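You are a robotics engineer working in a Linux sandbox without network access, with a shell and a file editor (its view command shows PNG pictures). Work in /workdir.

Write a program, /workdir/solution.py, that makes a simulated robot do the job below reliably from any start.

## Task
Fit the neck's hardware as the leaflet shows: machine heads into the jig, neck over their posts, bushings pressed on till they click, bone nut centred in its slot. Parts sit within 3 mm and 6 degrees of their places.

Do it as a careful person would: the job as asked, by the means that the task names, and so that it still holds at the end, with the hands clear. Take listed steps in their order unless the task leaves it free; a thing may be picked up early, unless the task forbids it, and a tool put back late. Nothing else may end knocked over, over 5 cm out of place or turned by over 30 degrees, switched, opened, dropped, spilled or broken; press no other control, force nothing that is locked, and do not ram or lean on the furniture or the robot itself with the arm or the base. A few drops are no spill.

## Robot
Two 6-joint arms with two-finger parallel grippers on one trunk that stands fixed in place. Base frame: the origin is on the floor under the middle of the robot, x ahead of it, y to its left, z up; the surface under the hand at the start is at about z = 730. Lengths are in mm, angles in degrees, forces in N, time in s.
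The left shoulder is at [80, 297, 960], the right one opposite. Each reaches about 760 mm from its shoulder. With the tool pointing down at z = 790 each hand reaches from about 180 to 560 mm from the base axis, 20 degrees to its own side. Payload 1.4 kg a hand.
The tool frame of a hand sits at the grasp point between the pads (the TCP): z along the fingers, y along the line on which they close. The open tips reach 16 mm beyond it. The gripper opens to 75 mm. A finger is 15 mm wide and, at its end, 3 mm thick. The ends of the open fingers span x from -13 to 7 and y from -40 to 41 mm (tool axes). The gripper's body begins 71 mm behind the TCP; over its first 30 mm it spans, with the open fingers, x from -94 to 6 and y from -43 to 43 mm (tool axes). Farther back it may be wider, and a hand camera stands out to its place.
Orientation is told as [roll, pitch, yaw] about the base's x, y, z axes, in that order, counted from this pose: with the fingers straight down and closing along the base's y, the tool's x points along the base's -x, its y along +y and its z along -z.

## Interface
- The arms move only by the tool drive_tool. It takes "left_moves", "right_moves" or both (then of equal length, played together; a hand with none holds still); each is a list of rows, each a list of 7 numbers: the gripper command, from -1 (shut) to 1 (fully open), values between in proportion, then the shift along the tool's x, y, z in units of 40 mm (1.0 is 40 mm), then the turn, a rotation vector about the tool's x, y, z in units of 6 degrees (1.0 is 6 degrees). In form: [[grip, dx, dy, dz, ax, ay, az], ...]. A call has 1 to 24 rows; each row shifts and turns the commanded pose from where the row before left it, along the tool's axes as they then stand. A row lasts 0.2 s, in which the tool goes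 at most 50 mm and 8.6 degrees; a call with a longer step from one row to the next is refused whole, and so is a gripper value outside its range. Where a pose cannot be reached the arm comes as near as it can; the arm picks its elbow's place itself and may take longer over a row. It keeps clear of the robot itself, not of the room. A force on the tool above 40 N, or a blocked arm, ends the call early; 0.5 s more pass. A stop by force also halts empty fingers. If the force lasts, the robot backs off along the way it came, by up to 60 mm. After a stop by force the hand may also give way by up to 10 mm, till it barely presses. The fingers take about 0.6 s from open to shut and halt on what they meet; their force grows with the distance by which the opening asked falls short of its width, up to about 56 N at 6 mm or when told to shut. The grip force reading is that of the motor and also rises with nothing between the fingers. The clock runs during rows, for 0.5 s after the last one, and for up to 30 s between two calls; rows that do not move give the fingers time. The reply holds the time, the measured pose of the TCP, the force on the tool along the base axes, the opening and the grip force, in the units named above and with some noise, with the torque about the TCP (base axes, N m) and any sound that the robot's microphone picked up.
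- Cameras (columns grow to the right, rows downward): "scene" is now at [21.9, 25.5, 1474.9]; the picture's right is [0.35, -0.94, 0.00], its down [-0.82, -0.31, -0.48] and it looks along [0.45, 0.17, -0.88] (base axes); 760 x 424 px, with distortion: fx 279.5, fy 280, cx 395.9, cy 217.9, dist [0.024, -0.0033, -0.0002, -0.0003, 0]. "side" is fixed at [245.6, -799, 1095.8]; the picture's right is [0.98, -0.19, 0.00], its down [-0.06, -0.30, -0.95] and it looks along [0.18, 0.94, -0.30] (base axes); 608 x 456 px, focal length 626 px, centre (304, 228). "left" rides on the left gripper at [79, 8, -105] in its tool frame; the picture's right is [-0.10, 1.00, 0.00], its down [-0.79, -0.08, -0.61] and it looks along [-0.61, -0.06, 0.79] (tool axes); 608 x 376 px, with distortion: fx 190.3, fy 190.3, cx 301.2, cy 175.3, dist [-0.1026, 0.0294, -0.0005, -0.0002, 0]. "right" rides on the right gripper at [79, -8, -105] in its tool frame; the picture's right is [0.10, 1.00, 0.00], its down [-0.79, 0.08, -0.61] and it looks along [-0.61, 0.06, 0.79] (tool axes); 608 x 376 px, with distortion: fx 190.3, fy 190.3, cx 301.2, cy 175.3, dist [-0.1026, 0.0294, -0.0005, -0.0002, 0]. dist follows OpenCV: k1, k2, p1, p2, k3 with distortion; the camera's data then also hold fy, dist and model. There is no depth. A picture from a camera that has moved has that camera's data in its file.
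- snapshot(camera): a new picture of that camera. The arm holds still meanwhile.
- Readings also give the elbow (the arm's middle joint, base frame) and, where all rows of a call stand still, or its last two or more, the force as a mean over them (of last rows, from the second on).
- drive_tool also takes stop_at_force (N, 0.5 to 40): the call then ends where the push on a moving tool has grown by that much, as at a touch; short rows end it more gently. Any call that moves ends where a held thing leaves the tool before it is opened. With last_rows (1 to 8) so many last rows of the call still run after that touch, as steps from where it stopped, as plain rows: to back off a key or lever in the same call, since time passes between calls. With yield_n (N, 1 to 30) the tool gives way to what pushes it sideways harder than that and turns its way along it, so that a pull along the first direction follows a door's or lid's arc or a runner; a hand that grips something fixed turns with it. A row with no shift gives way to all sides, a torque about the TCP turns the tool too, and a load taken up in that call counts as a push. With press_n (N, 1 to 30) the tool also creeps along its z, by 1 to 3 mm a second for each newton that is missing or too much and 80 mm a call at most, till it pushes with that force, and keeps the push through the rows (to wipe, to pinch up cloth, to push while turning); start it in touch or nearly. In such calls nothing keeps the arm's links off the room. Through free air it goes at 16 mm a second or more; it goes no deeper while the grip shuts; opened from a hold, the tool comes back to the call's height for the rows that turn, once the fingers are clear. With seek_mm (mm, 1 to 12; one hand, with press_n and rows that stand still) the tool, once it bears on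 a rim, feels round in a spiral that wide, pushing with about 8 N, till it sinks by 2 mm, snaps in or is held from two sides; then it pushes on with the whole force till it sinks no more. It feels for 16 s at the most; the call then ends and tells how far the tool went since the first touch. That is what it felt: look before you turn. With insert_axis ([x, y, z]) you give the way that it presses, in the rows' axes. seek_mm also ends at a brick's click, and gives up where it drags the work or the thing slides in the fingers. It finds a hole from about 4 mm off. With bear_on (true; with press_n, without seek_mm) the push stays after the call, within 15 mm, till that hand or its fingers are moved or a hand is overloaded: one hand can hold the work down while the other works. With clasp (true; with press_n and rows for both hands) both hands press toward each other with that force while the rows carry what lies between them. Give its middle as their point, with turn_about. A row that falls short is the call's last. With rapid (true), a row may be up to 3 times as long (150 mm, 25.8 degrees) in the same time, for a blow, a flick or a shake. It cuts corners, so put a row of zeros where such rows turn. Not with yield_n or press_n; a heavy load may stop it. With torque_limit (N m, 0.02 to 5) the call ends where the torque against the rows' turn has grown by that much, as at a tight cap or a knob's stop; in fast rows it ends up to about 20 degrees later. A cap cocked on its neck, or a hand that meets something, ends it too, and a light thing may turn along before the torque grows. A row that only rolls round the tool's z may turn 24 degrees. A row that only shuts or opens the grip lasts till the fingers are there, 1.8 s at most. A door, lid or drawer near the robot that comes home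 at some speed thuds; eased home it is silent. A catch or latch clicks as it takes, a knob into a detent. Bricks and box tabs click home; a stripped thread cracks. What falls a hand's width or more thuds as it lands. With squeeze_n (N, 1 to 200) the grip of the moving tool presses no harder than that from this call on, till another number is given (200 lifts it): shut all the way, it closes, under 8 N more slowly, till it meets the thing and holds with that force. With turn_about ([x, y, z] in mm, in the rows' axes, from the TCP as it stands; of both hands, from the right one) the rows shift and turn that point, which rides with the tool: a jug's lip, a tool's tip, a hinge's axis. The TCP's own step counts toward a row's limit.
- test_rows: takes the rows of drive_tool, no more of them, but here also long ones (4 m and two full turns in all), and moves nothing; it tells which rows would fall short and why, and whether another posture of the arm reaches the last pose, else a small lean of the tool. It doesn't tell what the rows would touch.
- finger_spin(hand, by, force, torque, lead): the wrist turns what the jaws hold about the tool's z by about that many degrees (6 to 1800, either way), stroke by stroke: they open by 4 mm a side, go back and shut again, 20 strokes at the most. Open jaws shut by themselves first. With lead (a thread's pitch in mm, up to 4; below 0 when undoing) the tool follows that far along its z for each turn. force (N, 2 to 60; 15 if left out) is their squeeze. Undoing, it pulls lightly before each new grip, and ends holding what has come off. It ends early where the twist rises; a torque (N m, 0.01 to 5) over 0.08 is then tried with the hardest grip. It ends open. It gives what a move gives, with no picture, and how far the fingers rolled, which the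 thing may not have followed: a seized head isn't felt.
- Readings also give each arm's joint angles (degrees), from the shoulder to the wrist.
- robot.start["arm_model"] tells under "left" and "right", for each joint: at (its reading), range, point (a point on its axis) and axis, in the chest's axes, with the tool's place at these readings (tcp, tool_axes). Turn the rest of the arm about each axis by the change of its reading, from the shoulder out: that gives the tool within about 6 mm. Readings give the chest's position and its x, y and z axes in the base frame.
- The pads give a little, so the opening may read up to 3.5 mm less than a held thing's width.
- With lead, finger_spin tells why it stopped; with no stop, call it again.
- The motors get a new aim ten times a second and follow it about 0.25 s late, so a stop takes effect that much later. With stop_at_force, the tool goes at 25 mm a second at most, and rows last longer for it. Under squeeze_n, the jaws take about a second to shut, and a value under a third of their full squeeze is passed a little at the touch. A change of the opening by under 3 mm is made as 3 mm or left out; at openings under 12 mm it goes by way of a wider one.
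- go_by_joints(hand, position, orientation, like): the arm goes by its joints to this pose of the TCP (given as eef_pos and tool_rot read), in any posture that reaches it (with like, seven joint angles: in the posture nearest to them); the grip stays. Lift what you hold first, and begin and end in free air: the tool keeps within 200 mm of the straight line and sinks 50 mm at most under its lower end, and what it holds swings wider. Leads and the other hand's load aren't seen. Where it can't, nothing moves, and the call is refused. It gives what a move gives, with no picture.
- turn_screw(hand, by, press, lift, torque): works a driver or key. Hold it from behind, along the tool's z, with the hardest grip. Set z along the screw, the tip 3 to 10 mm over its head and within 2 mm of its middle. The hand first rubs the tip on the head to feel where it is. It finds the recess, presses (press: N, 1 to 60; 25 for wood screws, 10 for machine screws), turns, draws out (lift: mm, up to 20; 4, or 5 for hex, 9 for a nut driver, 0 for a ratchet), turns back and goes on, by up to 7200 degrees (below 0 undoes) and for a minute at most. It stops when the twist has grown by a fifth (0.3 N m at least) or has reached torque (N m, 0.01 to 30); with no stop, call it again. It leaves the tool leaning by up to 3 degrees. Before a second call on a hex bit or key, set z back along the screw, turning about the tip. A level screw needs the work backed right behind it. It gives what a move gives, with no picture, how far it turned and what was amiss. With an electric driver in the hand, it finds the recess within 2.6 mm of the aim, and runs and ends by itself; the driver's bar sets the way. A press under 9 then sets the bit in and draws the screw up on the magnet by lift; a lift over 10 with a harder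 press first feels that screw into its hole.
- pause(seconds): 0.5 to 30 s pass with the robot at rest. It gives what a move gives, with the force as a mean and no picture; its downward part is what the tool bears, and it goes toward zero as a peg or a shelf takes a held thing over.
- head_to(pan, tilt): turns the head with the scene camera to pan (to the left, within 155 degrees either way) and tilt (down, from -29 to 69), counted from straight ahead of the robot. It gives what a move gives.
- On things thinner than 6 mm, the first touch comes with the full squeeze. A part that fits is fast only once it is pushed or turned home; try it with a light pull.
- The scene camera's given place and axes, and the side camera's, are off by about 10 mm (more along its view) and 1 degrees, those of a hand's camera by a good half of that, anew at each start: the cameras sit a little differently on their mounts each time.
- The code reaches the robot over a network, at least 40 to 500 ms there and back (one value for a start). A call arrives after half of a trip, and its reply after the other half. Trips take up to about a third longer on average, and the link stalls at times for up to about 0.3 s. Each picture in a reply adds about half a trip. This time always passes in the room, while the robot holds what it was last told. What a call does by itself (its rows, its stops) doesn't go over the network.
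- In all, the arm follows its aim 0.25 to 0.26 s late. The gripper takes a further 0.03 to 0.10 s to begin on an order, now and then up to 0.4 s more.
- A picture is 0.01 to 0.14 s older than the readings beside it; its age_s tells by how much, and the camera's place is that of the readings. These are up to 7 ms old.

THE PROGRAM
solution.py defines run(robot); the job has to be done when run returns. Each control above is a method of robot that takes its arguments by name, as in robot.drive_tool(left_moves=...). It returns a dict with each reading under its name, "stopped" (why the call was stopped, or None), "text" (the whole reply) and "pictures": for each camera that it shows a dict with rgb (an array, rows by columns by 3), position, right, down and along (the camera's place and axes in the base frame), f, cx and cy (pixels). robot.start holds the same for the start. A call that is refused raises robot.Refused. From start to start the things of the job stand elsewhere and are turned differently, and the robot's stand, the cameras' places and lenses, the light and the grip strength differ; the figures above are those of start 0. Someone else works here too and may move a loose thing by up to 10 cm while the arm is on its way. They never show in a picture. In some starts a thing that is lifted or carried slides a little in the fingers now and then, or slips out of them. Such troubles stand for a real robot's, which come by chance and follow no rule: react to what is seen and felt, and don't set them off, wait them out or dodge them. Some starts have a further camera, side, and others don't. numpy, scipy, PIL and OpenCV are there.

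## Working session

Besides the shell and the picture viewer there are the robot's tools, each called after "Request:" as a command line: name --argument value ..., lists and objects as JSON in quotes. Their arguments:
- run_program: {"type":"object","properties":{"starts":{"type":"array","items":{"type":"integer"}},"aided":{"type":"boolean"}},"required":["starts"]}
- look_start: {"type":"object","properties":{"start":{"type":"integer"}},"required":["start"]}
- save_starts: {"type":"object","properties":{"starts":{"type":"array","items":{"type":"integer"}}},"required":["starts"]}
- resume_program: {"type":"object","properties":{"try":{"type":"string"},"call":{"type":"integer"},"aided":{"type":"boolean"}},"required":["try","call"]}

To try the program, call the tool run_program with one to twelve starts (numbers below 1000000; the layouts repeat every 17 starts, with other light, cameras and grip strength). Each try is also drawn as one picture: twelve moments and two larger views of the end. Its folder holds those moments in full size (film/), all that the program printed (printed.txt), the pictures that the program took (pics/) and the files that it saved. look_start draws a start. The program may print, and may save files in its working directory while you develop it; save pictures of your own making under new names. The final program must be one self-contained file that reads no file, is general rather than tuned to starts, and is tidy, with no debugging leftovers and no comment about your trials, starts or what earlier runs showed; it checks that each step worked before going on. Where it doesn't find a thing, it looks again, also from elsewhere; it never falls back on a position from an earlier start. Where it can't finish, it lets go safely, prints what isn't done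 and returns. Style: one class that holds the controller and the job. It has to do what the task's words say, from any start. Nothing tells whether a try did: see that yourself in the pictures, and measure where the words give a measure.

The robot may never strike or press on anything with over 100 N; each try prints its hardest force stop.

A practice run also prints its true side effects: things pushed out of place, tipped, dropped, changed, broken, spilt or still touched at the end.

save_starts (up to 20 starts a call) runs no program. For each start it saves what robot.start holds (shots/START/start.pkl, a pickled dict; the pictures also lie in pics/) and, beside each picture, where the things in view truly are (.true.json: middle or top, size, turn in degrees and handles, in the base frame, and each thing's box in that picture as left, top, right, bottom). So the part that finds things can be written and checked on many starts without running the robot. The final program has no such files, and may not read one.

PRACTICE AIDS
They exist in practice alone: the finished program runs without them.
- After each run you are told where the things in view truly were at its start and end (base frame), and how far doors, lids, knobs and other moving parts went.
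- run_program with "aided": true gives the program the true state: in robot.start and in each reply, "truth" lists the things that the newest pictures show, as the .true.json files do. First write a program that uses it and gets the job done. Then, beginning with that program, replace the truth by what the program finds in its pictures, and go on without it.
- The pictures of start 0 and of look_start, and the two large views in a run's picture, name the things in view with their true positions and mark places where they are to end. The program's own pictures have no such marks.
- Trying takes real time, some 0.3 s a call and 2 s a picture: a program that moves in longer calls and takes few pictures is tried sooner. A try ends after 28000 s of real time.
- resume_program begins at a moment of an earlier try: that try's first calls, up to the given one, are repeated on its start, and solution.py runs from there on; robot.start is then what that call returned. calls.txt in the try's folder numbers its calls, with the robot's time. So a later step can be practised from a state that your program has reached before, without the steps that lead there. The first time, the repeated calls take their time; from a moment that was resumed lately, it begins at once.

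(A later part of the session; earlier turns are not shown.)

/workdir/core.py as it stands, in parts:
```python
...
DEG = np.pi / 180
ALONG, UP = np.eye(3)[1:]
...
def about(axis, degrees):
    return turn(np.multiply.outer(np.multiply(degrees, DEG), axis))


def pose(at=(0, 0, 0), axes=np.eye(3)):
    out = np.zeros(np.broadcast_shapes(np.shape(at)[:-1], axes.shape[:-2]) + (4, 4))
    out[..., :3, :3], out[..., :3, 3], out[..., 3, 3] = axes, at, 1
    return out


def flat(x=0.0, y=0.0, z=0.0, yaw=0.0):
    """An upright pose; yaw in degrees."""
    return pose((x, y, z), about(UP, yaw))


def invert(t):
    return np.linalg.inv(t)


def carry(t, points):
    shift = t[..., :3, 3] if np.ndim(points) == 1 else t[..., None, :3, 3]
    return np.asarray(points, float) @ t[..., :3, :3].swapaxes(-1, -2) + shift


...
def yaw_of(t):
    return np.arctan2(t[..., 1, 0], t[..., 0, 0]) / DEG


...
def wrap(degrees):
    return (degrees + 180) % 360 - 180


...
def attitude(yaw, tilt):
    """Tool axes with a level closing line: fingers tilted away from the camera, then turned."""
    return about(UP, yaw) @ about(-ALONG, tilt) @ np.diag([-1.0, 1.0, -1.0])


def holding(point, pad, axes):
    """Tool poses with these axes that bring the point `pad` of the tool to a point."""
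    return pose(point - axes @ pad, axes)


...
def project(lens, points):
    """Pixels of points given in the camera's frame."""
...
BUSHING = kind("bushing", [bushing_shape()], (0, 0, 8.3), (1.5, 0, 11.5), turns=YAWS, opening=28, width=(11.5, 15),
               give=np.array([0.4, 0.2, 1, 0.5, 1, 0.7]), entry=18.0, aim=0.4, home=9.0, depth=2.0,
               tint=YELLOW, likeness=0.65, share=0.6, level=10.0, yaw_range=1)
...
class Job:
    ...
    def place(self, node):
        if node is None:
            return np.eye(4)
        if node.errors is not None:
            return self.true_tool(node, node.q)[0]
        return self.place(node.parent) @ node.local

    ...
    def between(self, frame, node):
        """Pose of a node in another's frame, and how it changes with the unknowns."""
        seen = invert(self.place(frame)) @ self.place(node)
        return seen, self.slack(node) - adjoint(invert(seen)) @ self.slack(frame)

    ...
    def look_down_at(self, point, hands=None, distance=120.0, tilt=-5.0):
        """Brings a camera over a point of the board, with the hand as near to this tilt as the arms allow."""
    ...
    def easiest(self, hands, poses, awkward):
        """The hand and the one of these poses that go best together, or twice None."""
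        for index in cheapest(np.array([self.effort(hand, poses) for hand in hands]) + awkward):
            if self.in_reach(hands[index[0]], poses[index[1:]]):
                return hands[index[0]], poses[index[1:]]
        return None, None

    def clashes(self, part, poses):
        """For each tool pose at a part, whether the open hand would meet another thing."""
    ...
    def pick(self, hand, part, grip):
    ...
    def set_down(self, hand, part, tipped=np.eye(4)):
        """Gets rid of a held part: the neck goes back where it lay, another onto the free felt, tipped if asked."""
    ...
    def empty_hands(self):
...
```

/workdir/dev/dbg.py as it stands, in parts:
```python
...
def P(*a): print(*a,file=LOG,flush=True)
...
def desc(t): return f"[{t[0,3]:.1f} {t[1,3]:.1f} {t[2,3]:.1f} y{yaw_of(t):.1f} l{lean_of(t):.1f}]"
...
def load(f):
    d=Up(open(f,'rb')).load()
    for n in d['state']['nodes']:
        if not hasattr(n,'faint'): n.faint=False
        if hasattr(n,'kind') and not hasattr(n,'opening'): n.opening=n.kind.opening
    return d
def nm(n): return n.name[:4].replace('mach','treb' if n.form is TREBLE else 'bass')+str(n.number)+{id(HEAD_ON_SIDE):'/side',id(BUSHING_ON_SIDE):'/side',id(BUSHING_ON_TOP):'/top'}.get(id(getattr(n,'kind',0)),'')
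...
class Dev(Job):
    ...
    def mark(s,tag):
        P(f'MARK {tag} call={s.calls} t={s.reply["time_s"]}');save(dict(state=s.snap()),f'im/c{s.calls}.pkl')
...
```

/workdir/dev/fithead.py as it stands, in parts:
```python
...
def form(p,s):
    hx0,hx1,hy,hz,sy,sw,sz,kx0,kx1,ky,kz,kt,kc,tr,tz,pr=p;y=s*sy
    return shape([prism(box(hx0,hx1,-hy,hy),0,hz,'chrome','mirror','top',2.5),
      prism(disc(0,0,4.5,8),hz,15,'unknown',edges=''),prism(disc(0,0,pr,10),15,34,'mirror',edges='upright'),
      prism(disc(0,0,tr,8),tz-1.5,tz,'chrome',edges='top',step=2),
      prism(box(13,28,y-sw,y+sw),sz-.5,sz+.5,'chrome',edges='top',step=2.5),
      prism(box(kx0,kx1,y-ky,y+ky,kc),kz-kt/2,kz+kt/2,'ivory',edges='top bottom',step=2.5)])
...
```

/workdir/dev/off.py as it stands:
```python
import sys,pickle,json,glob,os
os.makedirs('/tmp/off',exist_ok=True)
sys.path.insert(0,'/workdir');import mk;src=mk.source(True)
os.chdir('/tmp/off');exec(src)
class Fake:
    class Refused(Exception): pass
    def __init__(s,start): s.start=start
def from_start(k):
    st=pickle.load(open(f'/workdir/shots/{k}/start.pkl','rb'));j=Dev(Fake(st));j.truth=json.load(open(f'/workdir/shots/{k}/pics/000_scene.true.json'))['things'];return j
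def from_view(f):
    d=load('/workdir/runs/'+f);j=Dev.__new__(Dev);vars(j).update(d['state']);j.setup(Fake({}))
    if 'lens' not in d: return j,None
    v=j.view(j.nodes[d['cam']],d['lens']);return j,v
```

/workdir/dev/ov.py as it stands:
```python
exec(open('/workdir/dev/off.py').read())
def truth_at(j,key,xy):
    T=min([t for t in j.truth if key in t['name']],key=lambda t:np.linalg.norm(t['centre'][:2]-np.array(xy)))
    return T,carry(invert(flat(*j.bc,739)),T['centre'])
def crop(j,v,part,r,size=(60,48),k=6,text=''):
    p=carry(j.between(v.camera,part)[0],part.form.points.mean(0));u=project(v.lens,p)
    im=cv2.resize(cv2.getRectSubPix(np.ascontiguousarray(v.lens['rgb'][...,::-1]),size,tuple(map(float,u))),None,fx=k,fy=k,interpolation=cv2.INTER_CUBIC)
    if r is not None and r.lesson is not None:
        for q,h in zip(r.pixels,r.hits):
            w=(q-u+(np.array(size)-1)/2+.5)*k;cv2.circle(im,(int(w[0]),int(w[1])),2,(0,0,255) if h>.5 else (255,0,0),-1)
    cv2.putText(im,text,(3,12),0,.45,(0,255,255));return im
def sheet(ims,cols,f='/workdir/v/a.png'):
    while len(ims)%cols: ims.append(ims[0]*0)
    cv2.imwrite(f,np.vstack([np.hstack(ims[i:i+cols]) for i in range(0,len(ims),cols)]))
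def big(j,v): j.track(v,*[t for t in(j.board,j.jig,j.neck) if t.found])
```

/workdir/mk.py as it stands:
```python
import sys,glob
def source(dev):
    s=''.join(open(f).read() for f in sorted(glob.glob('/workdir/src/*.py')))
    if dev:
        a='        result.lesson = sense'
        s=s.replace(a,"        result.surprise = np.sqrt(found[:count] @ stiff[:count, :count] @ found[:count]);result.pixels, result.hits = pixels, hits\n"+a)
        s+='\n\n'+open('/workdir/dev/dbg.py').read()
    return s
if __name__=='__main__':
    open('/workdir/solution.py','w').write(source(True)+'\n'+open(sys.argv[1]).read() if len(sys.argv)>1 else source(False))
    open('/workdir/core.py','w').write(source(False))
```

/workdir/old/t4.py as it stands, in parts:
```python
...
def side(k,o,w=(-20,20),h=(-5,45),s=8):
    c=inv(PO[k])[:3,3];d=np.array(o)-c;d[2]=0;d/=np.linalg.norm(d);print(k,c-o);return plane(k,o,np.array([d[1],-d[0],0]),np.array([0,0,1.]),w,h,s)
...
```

Request:
resume_program --try "037_start101" --call 233 --aided true

```text
start 101: the program ran to its end; ended at 540 s after 16 calls; force stops 0; side effects: none; picture: runs/041_start101/film.png
truly, at the start (base frame, mm): maple guitar neck middle [376.0, 47.0, 765.0], turned -90.0 degrees; treble machine head middle [470.0, -23.0, 757.0], turned -86.0 degrees; treble machine head middle [470.0, -74.0, 757.0], turned -95.0 degrees; treble machine head middle [458.0, -272.0, 757.0], turned -97.0 degrees; bass machine head middle [470.0, -180.0, 757.0], turned -86.0 degrees; bass machine head middle [366.0, -321.0, 757.0], turned 134.0 degrees; bass machine head middle [467.0, -329.0, 752.0], turned 3.0 degrees; bone string nut middle [473.0, 170.0, 752.0], turned -90.0 degrees; brass bushing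 middle [452.0, 112.0, 752.0], turned 90.0 degrees; brass bushing middle [452.0, 72.0, 752.0], turned 90.0 degrees; brass bushing middle [452.0, 32.0, 752.0], turned 90.0 degrees; brass bushing middle [494.0, 112.0, 752.0], turned 90.0 degrees; brass bushing middle [494.0, 72.0, 752.0], turned 90.0 degrees; brass bushing middle [494.0, 32.0, 752.0], turned 90.0 degrees; green job board middle [494.0, 50.0, 741.0], turned -90.0 degrees; headstock jig middle [590.0, 56.0, 758.0], turned -90.0 degrees
truly, at the end (base frame, mm): maple guitar neck middle [590.0, 47.0, 777.0], turned -90.0 degrees; treble machine head middle [553.0, -159.0, 772.0], turned -90.0 degrees; treble machine head middle [553.0, -196.0, 772.0], turned -90.0 degrees; treble machine head middle [553.0, -233.0, 772.0], turned -90.0 degrees; bass machine head middle [627.0, -159.0, 772.0], turned -90.0 degrees; bass machine head middle [627.0, -233.0, 772.0], turned -90.0 degrees; bass machine head middle [627.0, -196.0, 772.0], turned -90.0 degrees; bone string nut middle [473.0, 170.0, 752.0], turned -90.0 degrees; brass bushing middle [452.0, 112.0, 752.0], turned 90.0 degrees; brass bushing middle [452.0, 72.0, 752.0], turned 90.0 degrees; brass bushing middle [402.0, 213.0, 745.0], turned 152.0 degrees; brass bushing middle [494.0, 112.0, 752.0], turned 90.0 degrees; brass bushing middle [494.0, 72.0, 752.0], turned 90.0 degrees; brass bushing middle [494.0, 32.0, 752.0], turned 90.0 degrees; green job board middle [494.0, 50.0, 741.0], turned -90.0 degrees; headstock jig middle [590.0, 56.0, 758.0], turned -90.0 degrees
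gave up the left arm was stopped: None
```

```bash
cd /workdir && cut -c1-250 runs/041_start101/log.txt; tail -5 runs/041_start101/calls.txt | cut -c1-600
```

```text
    moved 12 short [-0.62 -0.04  0.16 -0.39 -0.28 -0.72] [-0.4 -3.1 -0.7] F [-1.1, -0.2, -0.3]
    moved 22 short [ 0.13 -0.19 -0.34 -0.11 -0.17  0.22] [ 1.3 -3.4  3.2] F [0.7, -1.3, -0.1]
VIEW 65 left t=515.2 call=239 cpu=0 [427.0 35.5 817.5 y-1 t40]
    match boar5 jig6 neck7 [1.   0.9  0.76] [148. 861. 625.] surp 1.2 [0.26 0.47 0.2  0.1  0.13 0.21]
    match bush15 [0.9] [48.] surp 0.8 [ 0.17  0.57  0.23 -0.04  0.13 -0.05]
      bush15 True [-42.1 -18.0 8.0 y-0.0 l0.0] err [-0.1 -0.   0. ] true bras [452.0, 32.0, 752.0] y90.0 l0
    moved 5 short [ 0.01  0.32 -0.07  0.21  0.01 -0.04] [-1.   0.8 -2.5] F [0.3, -0.2, -0.2]
VIEW 66 left t=519.3 call=241 cpu=2 [435.0 26.4 786.7 y1 t42]
    match boar5 jig6 neck7 [1.   0.77 0.93] [ 98. 911. 267.] surp 0.8 [-0.31  0.46 -0.13  0.03  0.05  0.1 ]
    match bush15 [0.85] [52.] surp 0.5 [ 0.06  0.03  0.18 -0.04  0.06  0.  ]
      bush15 True [-42.1 -18.0 8.0 y0.0 l0.0] err [-0.1 -0.   0. ] true bras [452.0, 32.0, 752.0] y90.0 l0
    trim 1.0 -> [ 0.2  -0.86] yaw 0.04 1 kicks [1.2 1.2 1.2 1.2 1.4 1.2]
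    moved 8 short [-0.12  0.08 -0.03  0.07 -0.   -0.  ] [ 0.3  1.  -0.6] F [-0.2, 0.7, 0.3]
   in hand bush15 [-1.49  0.11  2.2 ]
    fingers 0 -> 13.6
    moved 5 short [ 0.01  0.19  0.59 -0.59 -0.   -0.01] [-1.7  1.4 -3.4] F [-0.4, -0.7, -0.1]
VIEW 67 left t=530.4 call=246 cpu=3 [430.1 31.0 790.1 y-0 t40]
    match boar5 jig6 neck7 [1.   0.84 0.92] [107. 845. 295.] surp 0.8 [ 0.24  0.19  0.15 -0.03 -0.07  0.08]
    match bush15 [0.3] [32.] surp 0.4 [0.06 0.07 0.15 0.03 0.34 0.03]
    match bush15 [0.3] [33.] surp 2.0 [ 1.15  0.15  6.3   0.32 -4.95  0.13]
      bush15 False [-40.0 -19.2 31.5 y0.1 l0.2] err [-0.  -0.2 -0.5] true bras [454.0, 31.0, 776.0] y90.0 l0
SETDOWN bush15 [429.9 30.9 790.0 y-0 t40]
   !! stopped in row 24 (left hand): the held thing left the tool; the commanded pose is now the measured one ['stopped in row 24 (left hand): the held thing left the tool; the commanded pose is now the measured one']
GAVE UP e 1492, in lay
    self.travel(hand, goal(25))
    ~~~~~~~~~~~^^^^^^^^^^^^^^^^
  File "solution.py", line 1041, in travel
    return self.move(hand, *[flat(z=lack) @ stop for lack, stop in zip(lacks, stops) if lack > 3], goal)
           ~~~~~~~~~^^^^^^^^^^^^^^^^^^^^^^^^^^^^^^^^^^^^^^^^^^^^^^^^^^^^^^^^^^^^^^^^^^^^^^^^^^^^^^^^^^^^
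  File "solution.py", line 1030, in move
    self.follow(hand, path[1:])
    ~~~~~~~~~~~^^^^^^^^^^^^^^^^
  File "solution.py", line 1855, in follow
    super().follow(hand,path,*a,**k);P('    moved',len(path),'short',((path[-1]-hand.q)/DEG).round(2),gap(s.true_tool(hand,path[-1])[0],s.place(hand))[:3].round(1),'F',s.reply[hand.name+'_contact_force'])
    ~~~~~~~~~~~~~~^^^^^^^^^^^^^^^^^^
  File "solution.py", line 1006, in follow
    raise RuntimeError("the %s arm was stopped: %s" % (hand.name, self.reply["stopped"]))
RuntimeError: the left arm was stopped: None

MARK end call=249 t=539.7
cpu 5.367284406 {'test_rows': array([2.  , 2.73]), 'drive_tool': array([ 9.  , 22.92]), 'snapshot': array([3.  , 1.95]), 'pause': array([1.  , 0.53]), 'go_by_joints': array([1.  , 0.42])}
245 530.4 s drive_tool
246 530.7 s snapshot
247 533.1 s test_rows
248 538.7 s drive_tool
249 539.7 s go_by_joints
```

```bash
cd /workdir && cat > dev/t1.py <<'E'
RESUME='041_start101/im/c249.pkl'
MAXSEARCH=30
MAXTROUBLE=30
def collect(j,at,tag):
    for dist,tilt in((120,-5),(85,10),(60,10),(60,25),(35,20)):
        v=j.look_down_at(at,distance=dist,tilt=tilt)
        T=min([t for t in j.truth if 'bushing' in t['name']],key=lambda t:np.linalg.norm(t['centre'][:2]-carry(j.place(j.board),at)[:2]))
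        P('COLLECT',tag,v.n,dist,tilt,T)
def script(j):
    j.troubles=j.searches=0;j.watcher=None
    j.empty_hands()
    collect(j,np.array([402-494,213-50,0.]),'side')
    order=sorted([b for b in j.bushings if b.found],key=lambda b:b.local[0,3])
    for b,yaw,tip in zip(order,(0,45,-45,90),(65,65,65,65)):
      try:
        poses=j.place(b)@holding(BUSHING.hold,np.array([0,0,11.5]),attitude(np.arange(24)*15.,40))
        cost=np.where(j.clashes(b,poses),np.inf,0)+(wrap(yaw_of(poses)+180-yaw)/10)**2
        hand,goal=j.easiest(j.hands,poses,cost)
        grip=invert(j.place(b))@goal
        tipped=pose(axes=about(grip[:3,1],-tip*np.sign(grip[2,0])))
        j.pick(hand,b,grip)
        j.set_down(hand,b,flat(z=-carry(tipped,b.form.corners)[:,2].min())@tipped)
        P('TOPPLED',nm(b),desc(b.local))
        b.found=False
        collect(j,b.local[:3,3]*[1,1,0],'side')
        j.mark('toppled')
      except RuntimeError as e:
        P('TROUBLE',e);j.empty_hands()
    P('FINISHED')
E
python mk.py dev/t1.py
```

```text
(no output)
```

Request:
resume_program --try "041_start101" --call 249 --aided true

```text
start 101: the program ran to its end; ended at 876 s after 172 calls; force stops 0; side effects: none; picture: runs/042_start101/film.png
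truly, at the start (base frame, mm): maple guitar neck middle [376.0, 47.0, 765.0], turned -90.0 degrees; treble machine head middle [470.0, -23.0, 757.0], turned -86.0 degrees; treble machine head middle [470.0, -74.0, 757.0], turned -95.0 degrees; treble machine head middle [458.0, -272.0, 757.0], turned -97.0 degrees; bass machine head middle [470.0, -180.0, 757.0], turned -86.0 degrees; bass machine head middle [366.0, -321.0, 757.0], turned 134.0 degrees; bass machine head middle [467.0, -329.0, 752.0], turned 3.0 degrees; bone string nut middle [473.0, 170.0, 752.0], turned -90.0 degrees; brass bushing middle [452.0, 112.0, 752.0], turned 90.0 degrees; brass bushing middle [452.0, 72.0, 752.0], turned 90.0 degrees; brass bushing middle [452.0, 32.0, 752.0], turned 90.0 degrees; brass bushing middle [494.0, 112.0, 752.0], turned 90.0 degrees; brass bushing middle [494.0, 72.0, 752.0], turned 90.0 degrees; brass bushing middle [494.0, 32.0, 752.0], turned 90.0 degrees; green job board middle [494.0, 50.0, 741.0], turned -90.0 degrees; headstock jig middle [590.0, 56.0, 758.0], turned -90.0 degrees
truly, at the end (base frame, mm): maple guitar neck middle [590.0, 47.0, 777.0], turned -90.0 degrees; treble machine head middle [553.0, -159.0, 772.0], turned -90.0 degrees; treble machine head middle [553.0, -196.0, 772.0], turned -90.0 degrees; treble machine head middle [553.0, -233.0, 772.0], turned -90.0 degrees; bass machine head middle [627.0, -233.0, 772.0], turned -90.0 degrees; bass machine head middle [627.0, -196.0, 772.0], turned -90.0 degrees; bone string nut middle [473.0, 170.0, 752.0], turned -90.0 degrees; brass bushing middle [395.0, -98.0, 745.0], turned 164.0 degrees; brass bushing middle [396.0, 80.0, 744.0], turned 91.0 degrees; brass bushing middle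 [401.0, 216.0, 745.0], turned 102.0 degrees; brass bushing middle [396.0, 205.0, 746.0], turned -177.0 degrees; brass bushing middle [401.0, -86.0, 746.0], turned -176.0 degrees; brass bushing middle [494.0, 32.0, 752.0], turned 90.0 degrees; green job board middle [494.0, 50.0, 741.0], turned -90.0 degrees; mailer right front ear middle [394.0, -58.0, 525.0], turned to -0.0 degrees (shut 90.0, open 0.0); headstock jig middle [590.0, 56.0, 758.0], turned -90.0 degrees
truly, parts that move: mailer front wall turns from 90 (shut) to 0 (open) degrees: 0 at the start, 0 to 0 on the way, 0 at the end; mailer right front ear turns from 90 (shut) to 0 (open) degrees: -0 at the start, -0 to -0 on the way, -0 at the end
```

```bash
cd /workdir && grep -E "COLLECT|TOPPLED|TROUBLE|MARK" runs/042_start101/log.txt | cut -c1-260
cat > /tmp/s.py <<'E'
exec(open('/workdir/dev/ov.py').read())
import re,ast
ims=[]
for l in open('/workdir/runs/042_start101/log.txt'):
    if l.startswith('COLLECT'):
        _,tag,n,dist,tilt,T=l.split(' ',5);T=ast.literal_eval(T)
        j,v=from_view(f'042_start101/im/{int(n):03d}.pkl');big(j,v)
        c=carry(invert(flat(*j.bc,739)),T['centre'])
        u=project(v.lens,carry(j.between(v.camera,j.board)[0],c))
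        im=cv2.resize(cv2.getRectSubPix(np.ascontiguousarray(v.lens['rgb'][...,::-1]),(44,36),tuple(map(float,u))),None,fx=7,fy=7,interpolation=cv2.INTER_CUBIC)
        cv2.putText(im,f"{n} d{dist} t{tilt} y{T['yaw']} l{T['tilt']}",(3,12),0,.45,(0,255,255));ims.append(im)
sheet(ims,5)
E
python /tmp/s.py
```

```text
COLLECT side 68 120 -5 {'name': 'brass bushing', 'centre': [402.0, 214.0, 745.0], 'size': [15.0, 15.0, 10.0], 'yaw': 105.0, 'tilt': 67, 'foot_top_z': [734.0, 756.0]}
COLLECT side 69 85 10 {'name': 'brass bushing', 'centre': [402.0, 214.0, 745.0], 'size': [15.0, 15.0, 10.0], 'yaw': 105.0, 'tilt': 67, 'foot_top_z': [734.0, 756.0]}
COLLECT side 70 60 10 {'name': 'brass bushing', 'centre': [402.0, 214.0, 745.0], 'size': [15.0, 15.0, 10.0], 'yaw': 105.0, 'tilt': 67, 'foot_top_z': [734.0, 756.0]}
COLLECT side 71 60 25 {'name': 'brass bushing', 'centre': [402.0, 214.0, 745.0], 'size': [15.0, 15.0, 10.0], 'yaw': 105.0, 'tilt': 67, 'foot_top_z': [734.0, 756.0]}
COLLECT side 72 35 20 {'name': 'brass bushing', 'centre': [402.0, 214.0, 745.0], 'size': [15.0, 15.0, 10.0], 'yaw': 105.0, 'tilt': 67, 'foot_top_z': [734.0, 756.0]}
TOPPLED bush17 [-98.7 29.5 4.3 y0.0 l0.3]
COLLECT side 77 120 -5 {'name': 'brass bushing', 'centre': [396.0, 80.0, 744.0], 'size': [15.0, 15.0, 10.0], 'yaw': 91.0, 'tilt': 0, 'foot_top_z': [739.0, 749.0]}
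COLLECT side 78 85 10 {'name': 'brass bushing', 'centre': [396.0, 80.0, 744.0], 'size': [15.0, 15.0, 10.0], 'yaw': 91.0, 'tilt': 0, 'foot_top_z': [739.0, 749.0]}
COLLECT side 79 60 10 {'name': 'brass bushing', 'centre': [396.0, 80.0, 744.0], 'size': [15.0, 15.0, 10.0], 'yaw': 91.0, 'tilt': 0, 'foot_top_z': [739.0, 749.0]}
COLLECT side 80 60 25 {'name': 'brass bushing', 'centre': [396.0, 80.0, 744.0], 'size': [15.0, 15.0, 10.0], 'yaw': 91.0, 'tilt': 0, 'foot_top_z': [739.0, 749.0]}
COLLECT side 81 35 20 {'name': 'brass bushing', 'centre': [396.0, 80.0, 744.0], 'size': [15.0, 15.0, 10.0], 'yaw': 91.0, 'tilt': 0, 'foot_top_z': [739.0, 749.0]}
MARK toppled call=303 t=640.7
TOPPLED bush18 [-101.5 -151.6 4.3 y22.9 l65.0]
COLLECT side 86 120 -5 {'name': 'brass bushing', 'centre': [395.0, -98.0, 745.0], 'size': [15.0, 15.0, 10.0], 'yaw': 162.0, 'tilt': 67, 'foot_top_z': [734.0, 756.0]}
COLLECT side 87 85 10 {'name': 'brass bushing', 'centre': [395.0, -98.0, 745.0], 'size': [15.0, 15.0, 10.0], 'yaw': 162.0, 'tilt': 67, 'foot_top_z': [734.0, 756.0]}
COLLECT side 88 60 10 {'name': 'brass bushing', 'centre': [395.0, -98.0, 745.0], 'size': [15.0, 15.0, 10.0], 'yaw': 162.0, 'tilt': 67, 'foot_top_z': [734.0, 756.0]}
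COLLECT side 89 60 25 {'name': 'brass bushing', 'centre': [395.0, -98.0, 745.0], 'size': [15.0, 15.0, 10.0], 'yaw': 162.0, 'tilt': 67, 'foot_top_z': [734.0, 756.0]}
COLLECT side 90 35 20 {'name': 'brass bushing', 'centre': [395.0, -98.0, 745.0], 'size': [15.0, 15.0, 10.0], 'yaw': 162.0, 'tilt': 67, 'foot_top_z': [734.0, 756.0]}
MARK toppled call=342 t=719.5
TOPPLED bush20 [-101.3 164.2 4.3 y37.1 l65.0]
COLLECT side 95 120 -5 {'name': 'brass bushing', 'centre': [396.0, 205.0, 746.0], 'size': [15.0, 15.0, 10.0], 'yaw': -177.0, 'tilt': 74, 'foot_top_z': [734.0, 757.0]}
COLLECT side 96 85 10 {'name': 'brass bushing', 'centre': [396.0, 205.0, 746.0], 'size': [15.0, 15.0, 10.0], 'yaw': -177.0, 'tilt': 74, 'foot_top_z': [734.0, 757.0]}
COLLECT side 97 60 10 {'name': 'brass bushing', 'centre': [396.0, 205.0, 746.0], 'size': [15.0, 15.0, 10.0], 'yaw': -177.0, 'tilt': 74, 'foot_top_z': [734.0, 757.0]}
COLLECT side 98 60 25 {'name': 'brass bushing', 'centre': [396.0, 205.0, 746.0], 'size': [15.0, 15.0, 10.0], 'yaw': -177.0, 'tilt': 74, 'foot_top_z': [734.0, 757.0]}
COLLECT side 99 35 20 {'name': 'brass bushing', 'centre': [396.0, 205.0, 746.0], 'size': [15.0, 15.0, 10.0], 'yaw': -177.0, 'tilt': 74, 'foot_top_z': [734.0, 757.0]}
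MARK toppled call=381 t=797.1
TOPPLED bush19 [-96.5 -146.2 4.2 y-0.0 l65.0]
COLLECT side 104 120 -5 {'name': 'brass bushing', 'centre': [395.0, -98.0, 745.0], 'size': [15.0, 15.0, 10.0], 'yaw': 164.0, 'tilt': 67, 'foot_top_z': [734.0, 756.0]}
COLLECT side 105 85 10 {'name': 'brass bushing', 'centre': [395.0, -98.0, 745.0], 'size': [15.0, 15.0, 10.0], 'yaw': 164.0, 'tilt': 67, 'foot_top_z': [734.0, 756.0]}
COLLECT side 106 60 10 {'name': 'brass bushing', 'centre': [395.0, -98.0, 745.0], 'size': [15.0, 15.0, 10.0], 'yaw': 164.0, 'tilt': 67, 'foot_top_z': [734.0, 756.0]}
COLLECT side 107 60 25 {'name': 'brass bushing', 'centre': [395.0, -98.0, 745.0], 'size': [15.0, 15.0, 10.0], 'yaw': 164.0, 'tilt': 67, 'foot_top_z': [734.0, 756.0]}
COLLECT side 108 35 20 {'name': 'brass bushing', 'centre': [395.0, -98.0, 745.0], 'size': [15.0, 15.0, 10.0], 'yaw': 164.0, 'tilt': 67, 'foot_top_z': [734.0, 756.0]}
MARK toppled call=421 t=875.1
MARK end call=421 t=875.1
```

View /workdir/v/a.png

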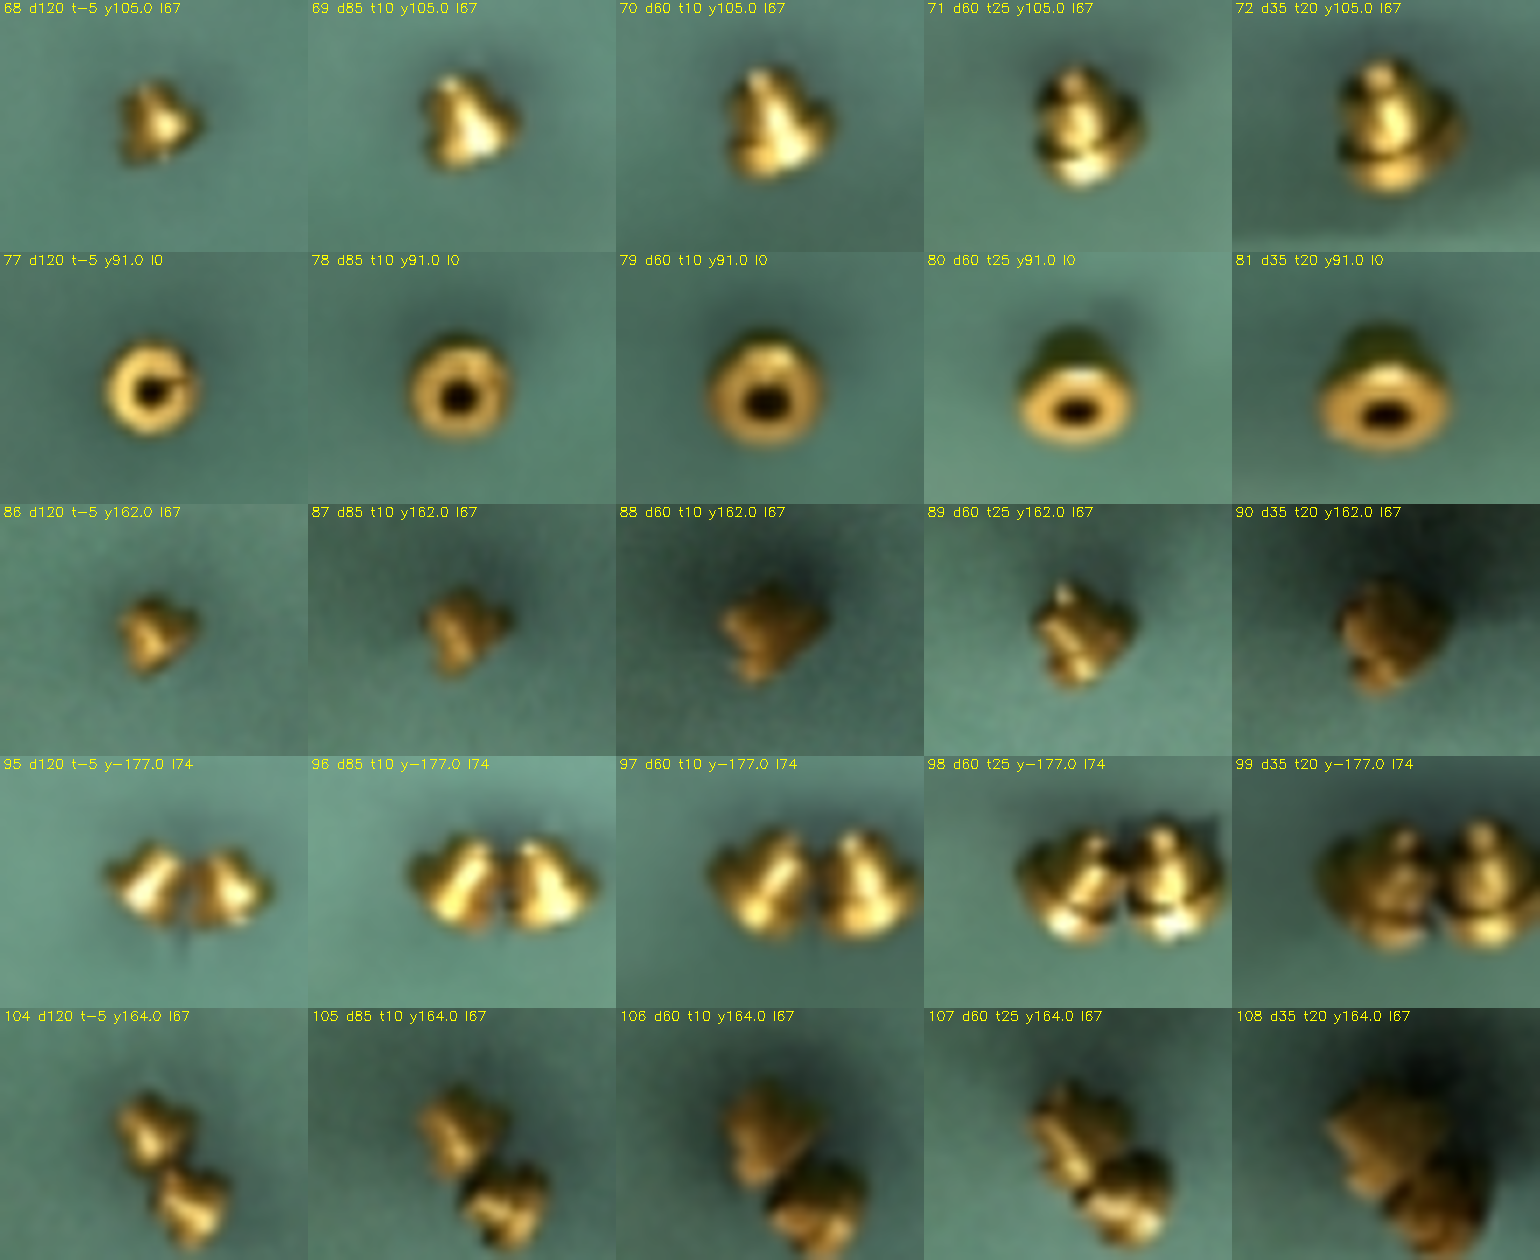

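```bash
cd /workdir && cat > /tmp/s.py <<'E'
exec(open('/workdir/dev/ov.py').read())
import re,ast
ims=[]
for l in open('/workdir/runs/042_start101/log.txt'):
    if l.startswith('COLLECT'):
        _,tag,n,dist,tilt,T=l.split(' ',5);T=ast.literal_eval(T)
        j,v=from_view(f'042_start101/im/{int(n):03d}.pkl');big(j,v)
        c=carry(invert(flat(*j.bc,739)),T['centre'])
        u=project(v.lens,carry(j.between(v.camera,j.board)[0],c))
        rgb=v.lens['rgb'].astype('f4')
        ch=(rgb[...,0]-rgb[...,2])/(rgb.sum(-1)+20)
        g=np.clip((ch+0.1)*550,0,255).astype('u1')
        im=cv2.resize(cv2.getRectSubPix(cv2.cvtColor(g,cv2.COLOR_GRAY2BGR),(44,36),tuple(map(float,u))),None,fx=7,fy=7,interpolation=cv2.INTER_CUBIC)
        cv2.putText(im,f"{n} d{dist} t{tilt} y{T['yaw']} l{T['tilt']}",(3,12),0,.45,(0,255,255));ims.append(im)
sheet(ims,5)
E
python /tmp/s.py
```

```text
(no output)
```

View /workdir/v/a.png

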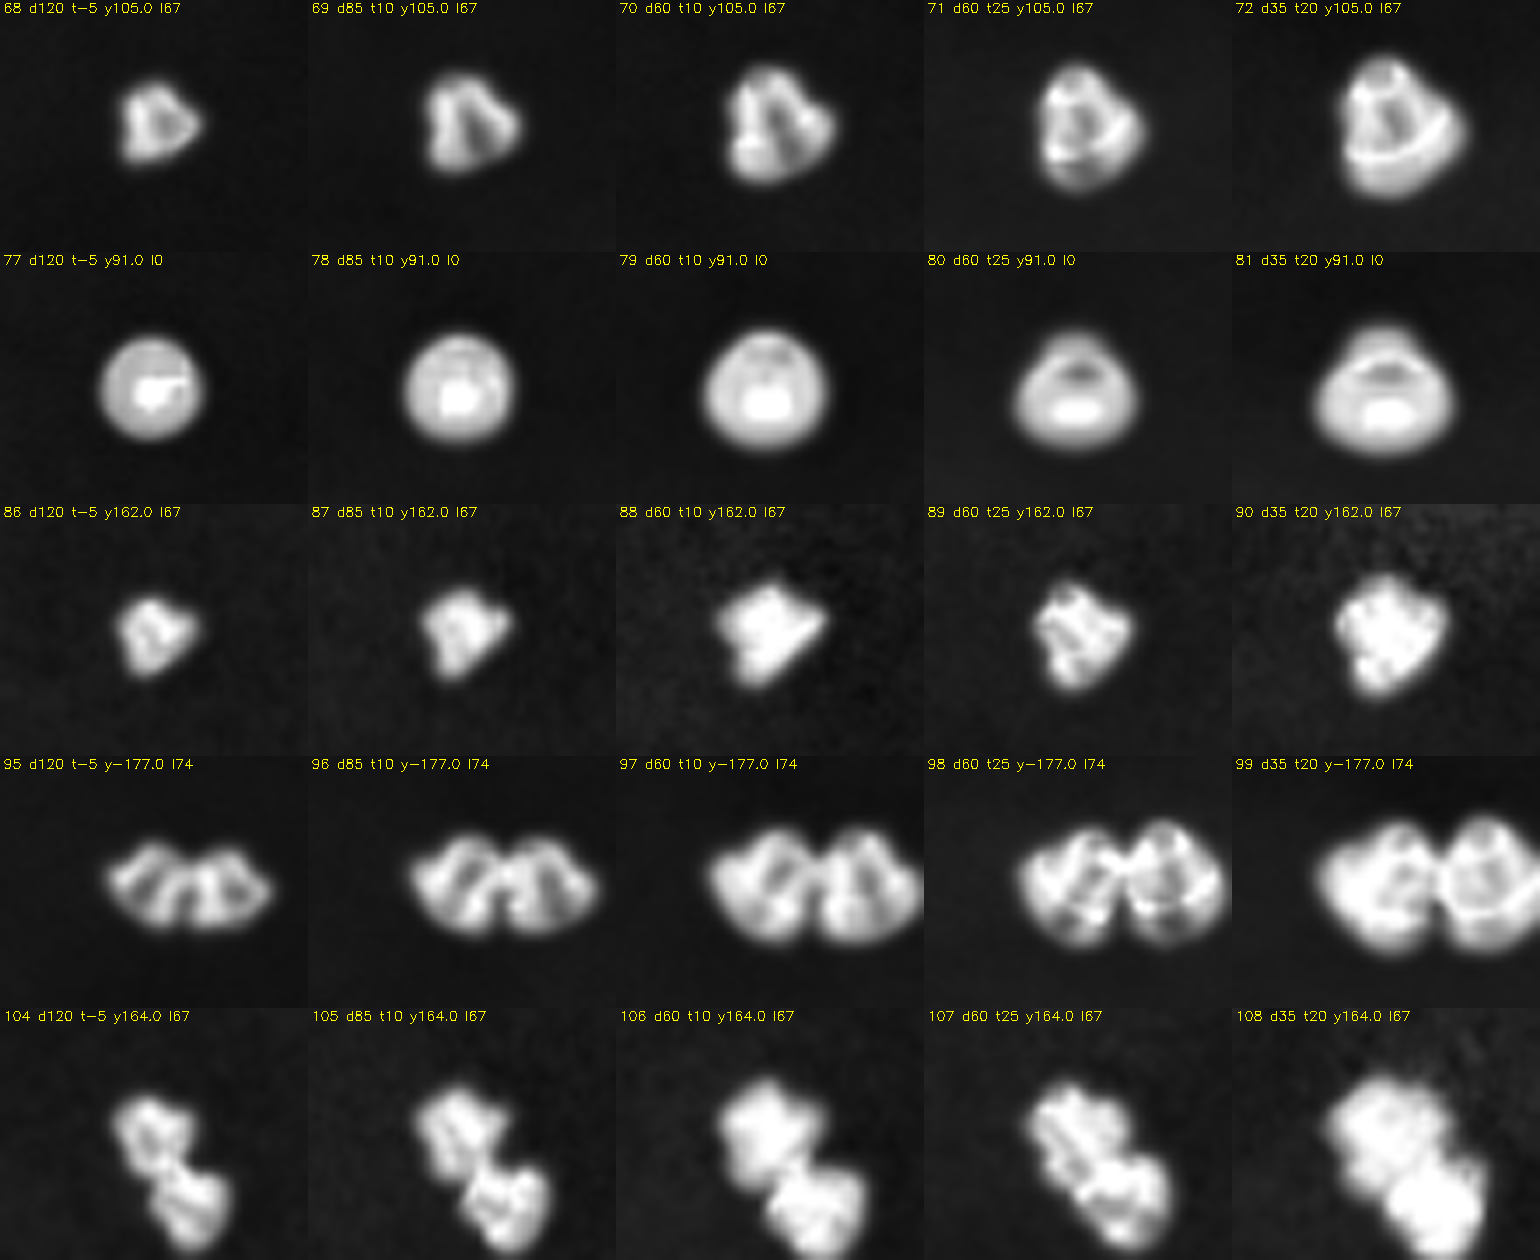

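```bash
cd /workdir && cat > /tmp/s.py <<'E'
exec(open('/workdir/dev/ov.py').read())
import re,ast
ims=[]
def lathe(profile,n=24):
    a=np.arange(n)*2*np.pi/n
    return np.array([(r*np.cos(t),r*np.sin(t),z) for r,z in profile for t in a])
SOL=[lathe([(4.7,0),(4.7,6)]),lathe([(7.2,6),(7.2,7.8),(6,9.65)])]
def rest(lean):
    p=pose(axes=about(-ALONG,lean))@flat(z=-4.8);return flat(z=-carry(p,np.vstack(SOL))[:,2].min())@p
def render(v,T,u0,size,k=4):
    m=np.zeros((size*k,size*k),'u1')
    for s in SOL:
        px=(project(v.lens,carry(T,s))-u0+(size-1)/2+.5)*k-.5
        cv2.fillConvexPoly(m,(cv2.convexHull(px.astype('f4'))*16).astype(int),255,cv2.LINE_8,4)
    return cv2.GaussianBlur(m.astype('f4')/255,(0,0),0.7*k)
for l in open('/workdir/runs/042_start101/log.txt'):
    if l.startswith('COLLECT'):
        _,tag,n,dist,tilt,T=l.split(' ',5);T=ast.literal_eval(T)
        if int(n)>90: break
        j,v=from_view(f'042_start101/im/{int(n):03d}.pkl');big(j,v)
        c=carry(invert(flat(*j.bc,739)),T['centre']);B=j.between(v.camera,j.board)[0]
        u=project(v.lens,carry(B,c))
        rgb=v.lens['rgb'].astype('f4')
        ch=np.clip(((rgb[...,0]-rgb[...,2])/(rgb.sum(-1)+20)+.05)/.22,0,1)
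        big_=cv2.resize(cv2.getRectSubPix(ch,(40,40),tuple(map(float,u))),None,fx=4,fy=4,interpolation=cv2.INTER_LINEAR)
        res=[]
        for lean,yaw in [(0,0),(180,0)]+[(67,y) for y in range(0,360,10)]:
            t=render(v,B@flat(*c[:2],0,yaw)@rest(lean),u,30)
            s=cv2.matchTemplate(big_,t,cv2.TM_SQDIFF)/t.sum();p=np.unravel_index(s.argmin(),s.shape);res.append((s.min(),lean,yaw,p,t))
        o=sorted(res,key=lambda r:r[0]);b=o[0]
        alt=next(r for r in o if r[1]!=b[1] or abs(wrap(r[2]-b[2]))>45)
        lost=[x for x in j.bushings if not x.found];x=min(lost,key=lambda x:np.linalg.norm(x.local[:2,3]-c[:2]))
        print(n,'best %.3f %d %d'%b[:3],'alt %.3f %d %d'%alt[:3],'up %.3f down %.3f'%(res[0][0],res[1][0]),'laid yaw',np.arctan2(-x.local[1,2],-x.local[0,2])/DEG)
        im=cv2.cvtColor((cv2.resize(big_,None,fx=2,fy=2)*255).astype('u1'),cv2.COLOR_GRAY2BGR)
        for r,col in((b,(0,0,255)),(alt,(255,100,0))):
          for cc in cv2.findContours((cv2.resize(r[4],None,fx=2,fy=2)>.5).astype('u1'),0,1)[0]: cv2.polylines(im,[cc+np.array(r[3][::-1])*2],True,col)
        cv2.putText(im,f"{n} d{dist} t{tilt} {b[1:3]}",(3,12),0,.45,(0,255,255));ims.append(im)
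sheet(ims,5)
E
python /tmp/s.py
```

```text
68 best 0.011 67 190 alt 0.040 67 60 up 0.089 down 0.078 laid yaw -165.06032905941464
69 best 0.043 67 50 alt 0.043 67 180 up 0.068 down 0.080 laid yaw -165.03661997481564
70 best 0.028 67 40 alt 0.036 67 180 up 0.049 down 0.072 laid yaw -165.0405773981887
71 best 0.027 67 30 alt 0.029 67 180 up 0.040 down 0.067 laid yaw -165.0121742055183
72 best 0.024 67 30 alt 0.036 67 180 up 0.053 down 0.075 laid yaw -165.00159651312728
77 best 0.078 0 0 alt 0.101 180 0 up 0.078 down 0.101 laid yaw 12.271344548320366
78 best 0.026 67 320 alt 0.031 0 0 up 0.031 down 0.037 laid yaw 12.271344548320366
79 best 0.022 67 350 alt 0.026 0 0 up 0.026 down 0.041 laid yaw 12.271344548320366
80 best 0.021 67 340 alt 0.024 67 290 up 0.024 down 0.071 laid yaw 12.271344548320366
81 best 0.023 0 0 alt 0.027 67 340 up 0.023 down 0.084 laid yaw 12.271344548320366
86 best 0.019 67 260 alt 0.026 67 120 up 0.059 down 0.053 laid yaw -90.0000000000188
87 best 0.026 67 260 alt 0.050 67 120 up 0.093 down 0.077 laid yaw -90.0000000000188
88 best 0.055 67 110 alt 0.055 180 0 up 0.077 down 0.055 laid yaw -90.0000000000188
89 best 0.018 67 260 alt 0.025 67 110 up 0.073 down 0.035 laid yaw -90.0000000000188
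90 best 0.029 180 0 alt 0.035 67 100 up 0.077 down 0.029 laid yaw -90.0000000000188
```

View /workdir/v/a.png

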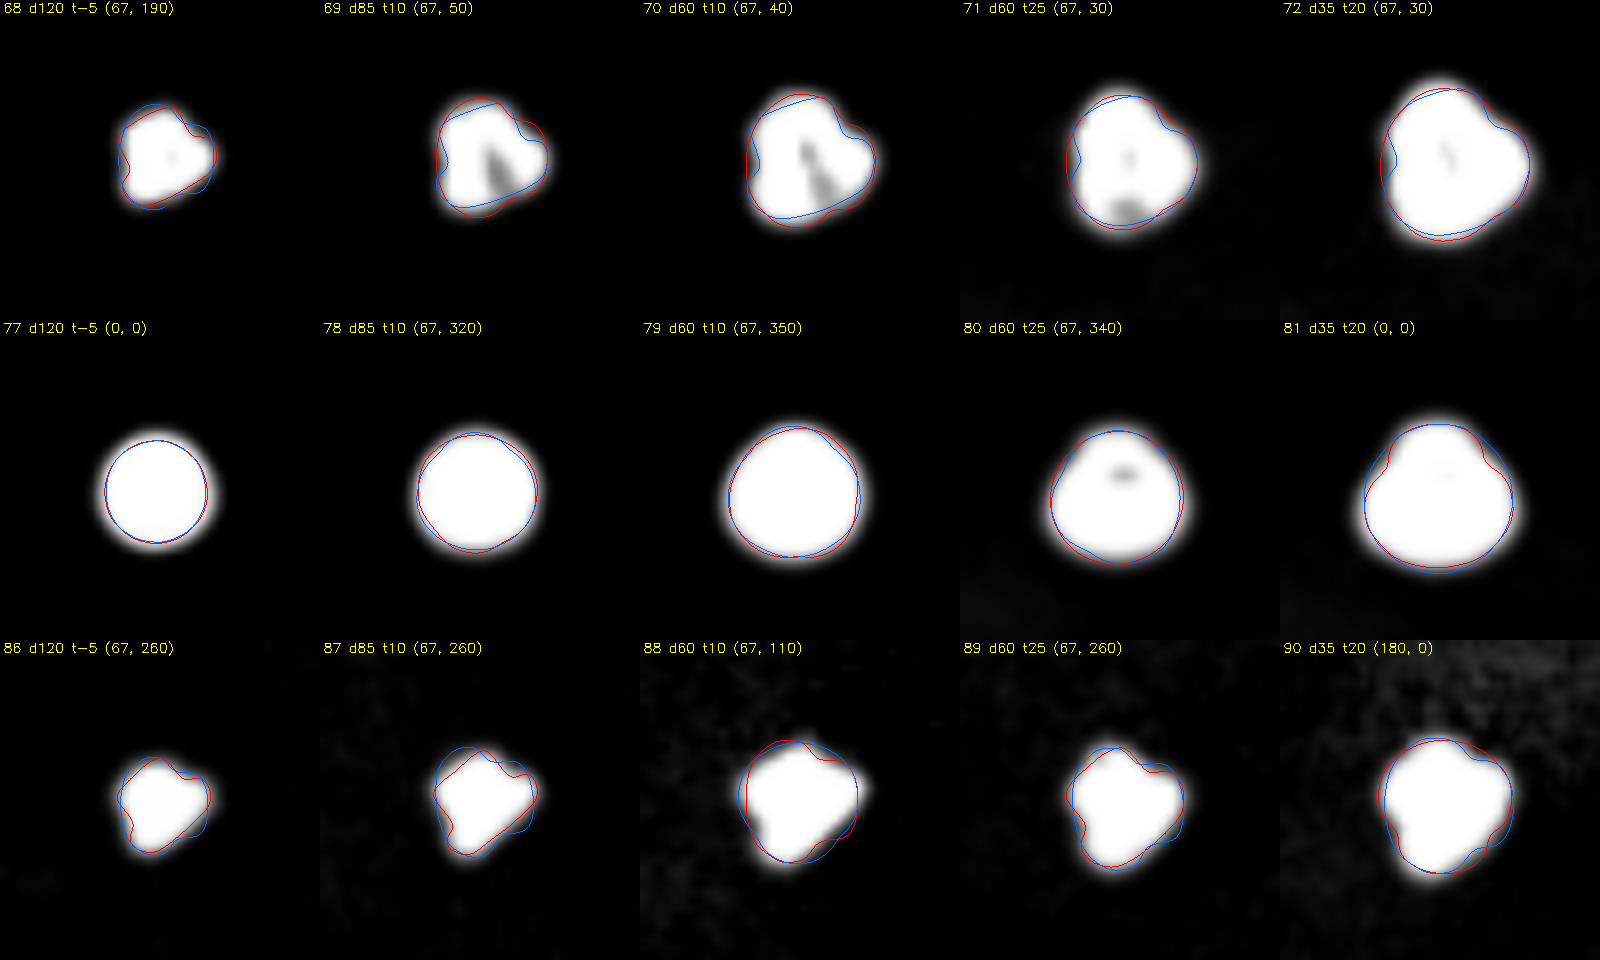

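```bash
cd /workdir && cat > /tmp/prep.py <<'E'
exec(open('/workdir/dev/ov.py').read())
import ast
D=[]
for l in open('/workdir/runs/042_start101/log.txt'):
    if l.startswith('COLLECT'):
        _,tag,n,dist,tilt,T=l.split(' ',5);T=ast.literal_eval(T);n=int(n)
        if n>90: break
        j,v=from_view(f'042_start101/im/{n:03d}.pkl');big(j,v)
        c=carry(invert(flat(*j.bc,739)),T['centre']);B=j.between(v.camera,j.board)[0]
        D.append((n,v.lens,B,c,(67,185) if n<75 else (0,0) if n<83 else (67,262)))
pickle.dump(D,open('/workdir/v/side.pkl','wb'))
E
python /tmp/prep.py; cat > /tmp/s.py <<'E'
exec(open('/workdir/core.py').read())
import pickle
from scipy.optimize import minimize
D=pickle.load(open('/workdir/v/side.pkl','rb'))
def lathe(profile,n=24):
    a=np.arange(n)*2*np.pi/n
    return np.array([(r*np.cos(t),r*np.sin(t),z) for r,z in profile for t in a])
def solids(p): return [lathe([(p[0],p[5]),(p[0],7)]),lathe([(p[1],p[2]),(p[1],p[3]),(p[4],p[3]+.01)])]
def fit(d,p,lean,yaw,k=4,size=30):
    n,lens,B,c,_=d;SOL=solids(p)
    r=pose(axes=about(-ALONG,lean))@flat(z=-4.8);T=B@flat(*c[:2],0,yaw)@flat(z=-carry(r,np.vstack(SOL))[:,2].min())@r
    u=project(lens,carry(B,c));m=np.zeros((size*k,size*k),'u1')
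    for s in SOL:
        px=(project(lens,carry(T,s))-u+(size-1)/2+.5)*k-.5
        cv2.fillConvexPoly(m,(cv2.convexHull(px.astype('f4'))*16).astype(int),255,cv2.LINE_AA,4)
    t=cv2.GaussianBlur(m.astype('f4')/255,(0,0),0.7*k)
    s=cv2.matchTemplate(IM[n],t,cv2.TM_SQDIFF)/t.sum();return s.min()
IM={}
for n,lens,B,c,_ in D:
    rgb=lens['rgb'].astype('f4');ch=np.clip(((rgb[...,0]-rgb[...,2])/(rgb.sum(-1)+20)+.05)/.25,0,1)
    IM[n]=cv2.resize(cv2.getRectSubPix(ch,(40,40),tuple(map(float,project(lens,carry(B,c))))),None,fx=4,fy=4)
f=lambda p:sum(fit(d,p,d[4][0],d[4][1]+(p[6] if d[0]<75 else p[7])) for d in D)
r=minimize(f,[4.7,7.5,6.3,9.3,7,0,0,0],method='Powell',options=dict(maxfev=500,xtol=.02));print(r.x.round(2),r.fun)
p=r.x
for d in D:
    res=sorted((fit(d,p,lean,yaw),lean,yaw) for lean,yaw in [(0,0),(180,0)]+[(67,y) for y in range(0,360,15)]);b=res[0]
    alt=next(r for r in res if r[1]!=b[1] or abs(wrap(r[2]-b[2]))>45)
    print(d[0],d[4],'best %.3f %d %d'%b,'alt %.3f %d %d'%alt)
E
time python /tmp/s.py
```

```text
[ 4.71  7.14  5.68  9.58  6.53  0.02 -0.01 -2.43] 0.3104082
68 (67, 185) best 0.026 67 180 alt 0.080 67 60
69 (67, 185) best 0.044 67 180 alt 0.078 67 60
70 (67, 185) best 0.033 67 180 alt 0.064 67 45
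71 (67, 185) best 0.028 67 180 alt 0.049 67 45
72 (67, 185) best 0.019 67 180 alt 0.032 67 45
77 (0, 0) best 0.027 0 0 alt 0.037 67 300
78 (0, 0) best 0.007 0 0 alt 0.008 67 345
79 (0, 0) best 0.007 67 285 alt 0.008 67 0
80 (0, 0) best 0.017 0 0 alt 0.022 67 150
81 (0, 0) best 0.013 0 0 alt 0.022 67 150
86 (67, 262) best 0.016 67 255 alt 0.045 67 135
87 (67, 262) best 0.019 67 255 alt 0.069 67 135
88 (67, 262) best 0.028 67 255 alt 0.064 67 120
89 (67, 262) best 0.024 67 255 alt 0.040 67 120
90 (67, 262) best 0.028 67 255 alt 0.041 67 105
real	1m39.223s
user	1m39.072s
sys	0m0.172s
```

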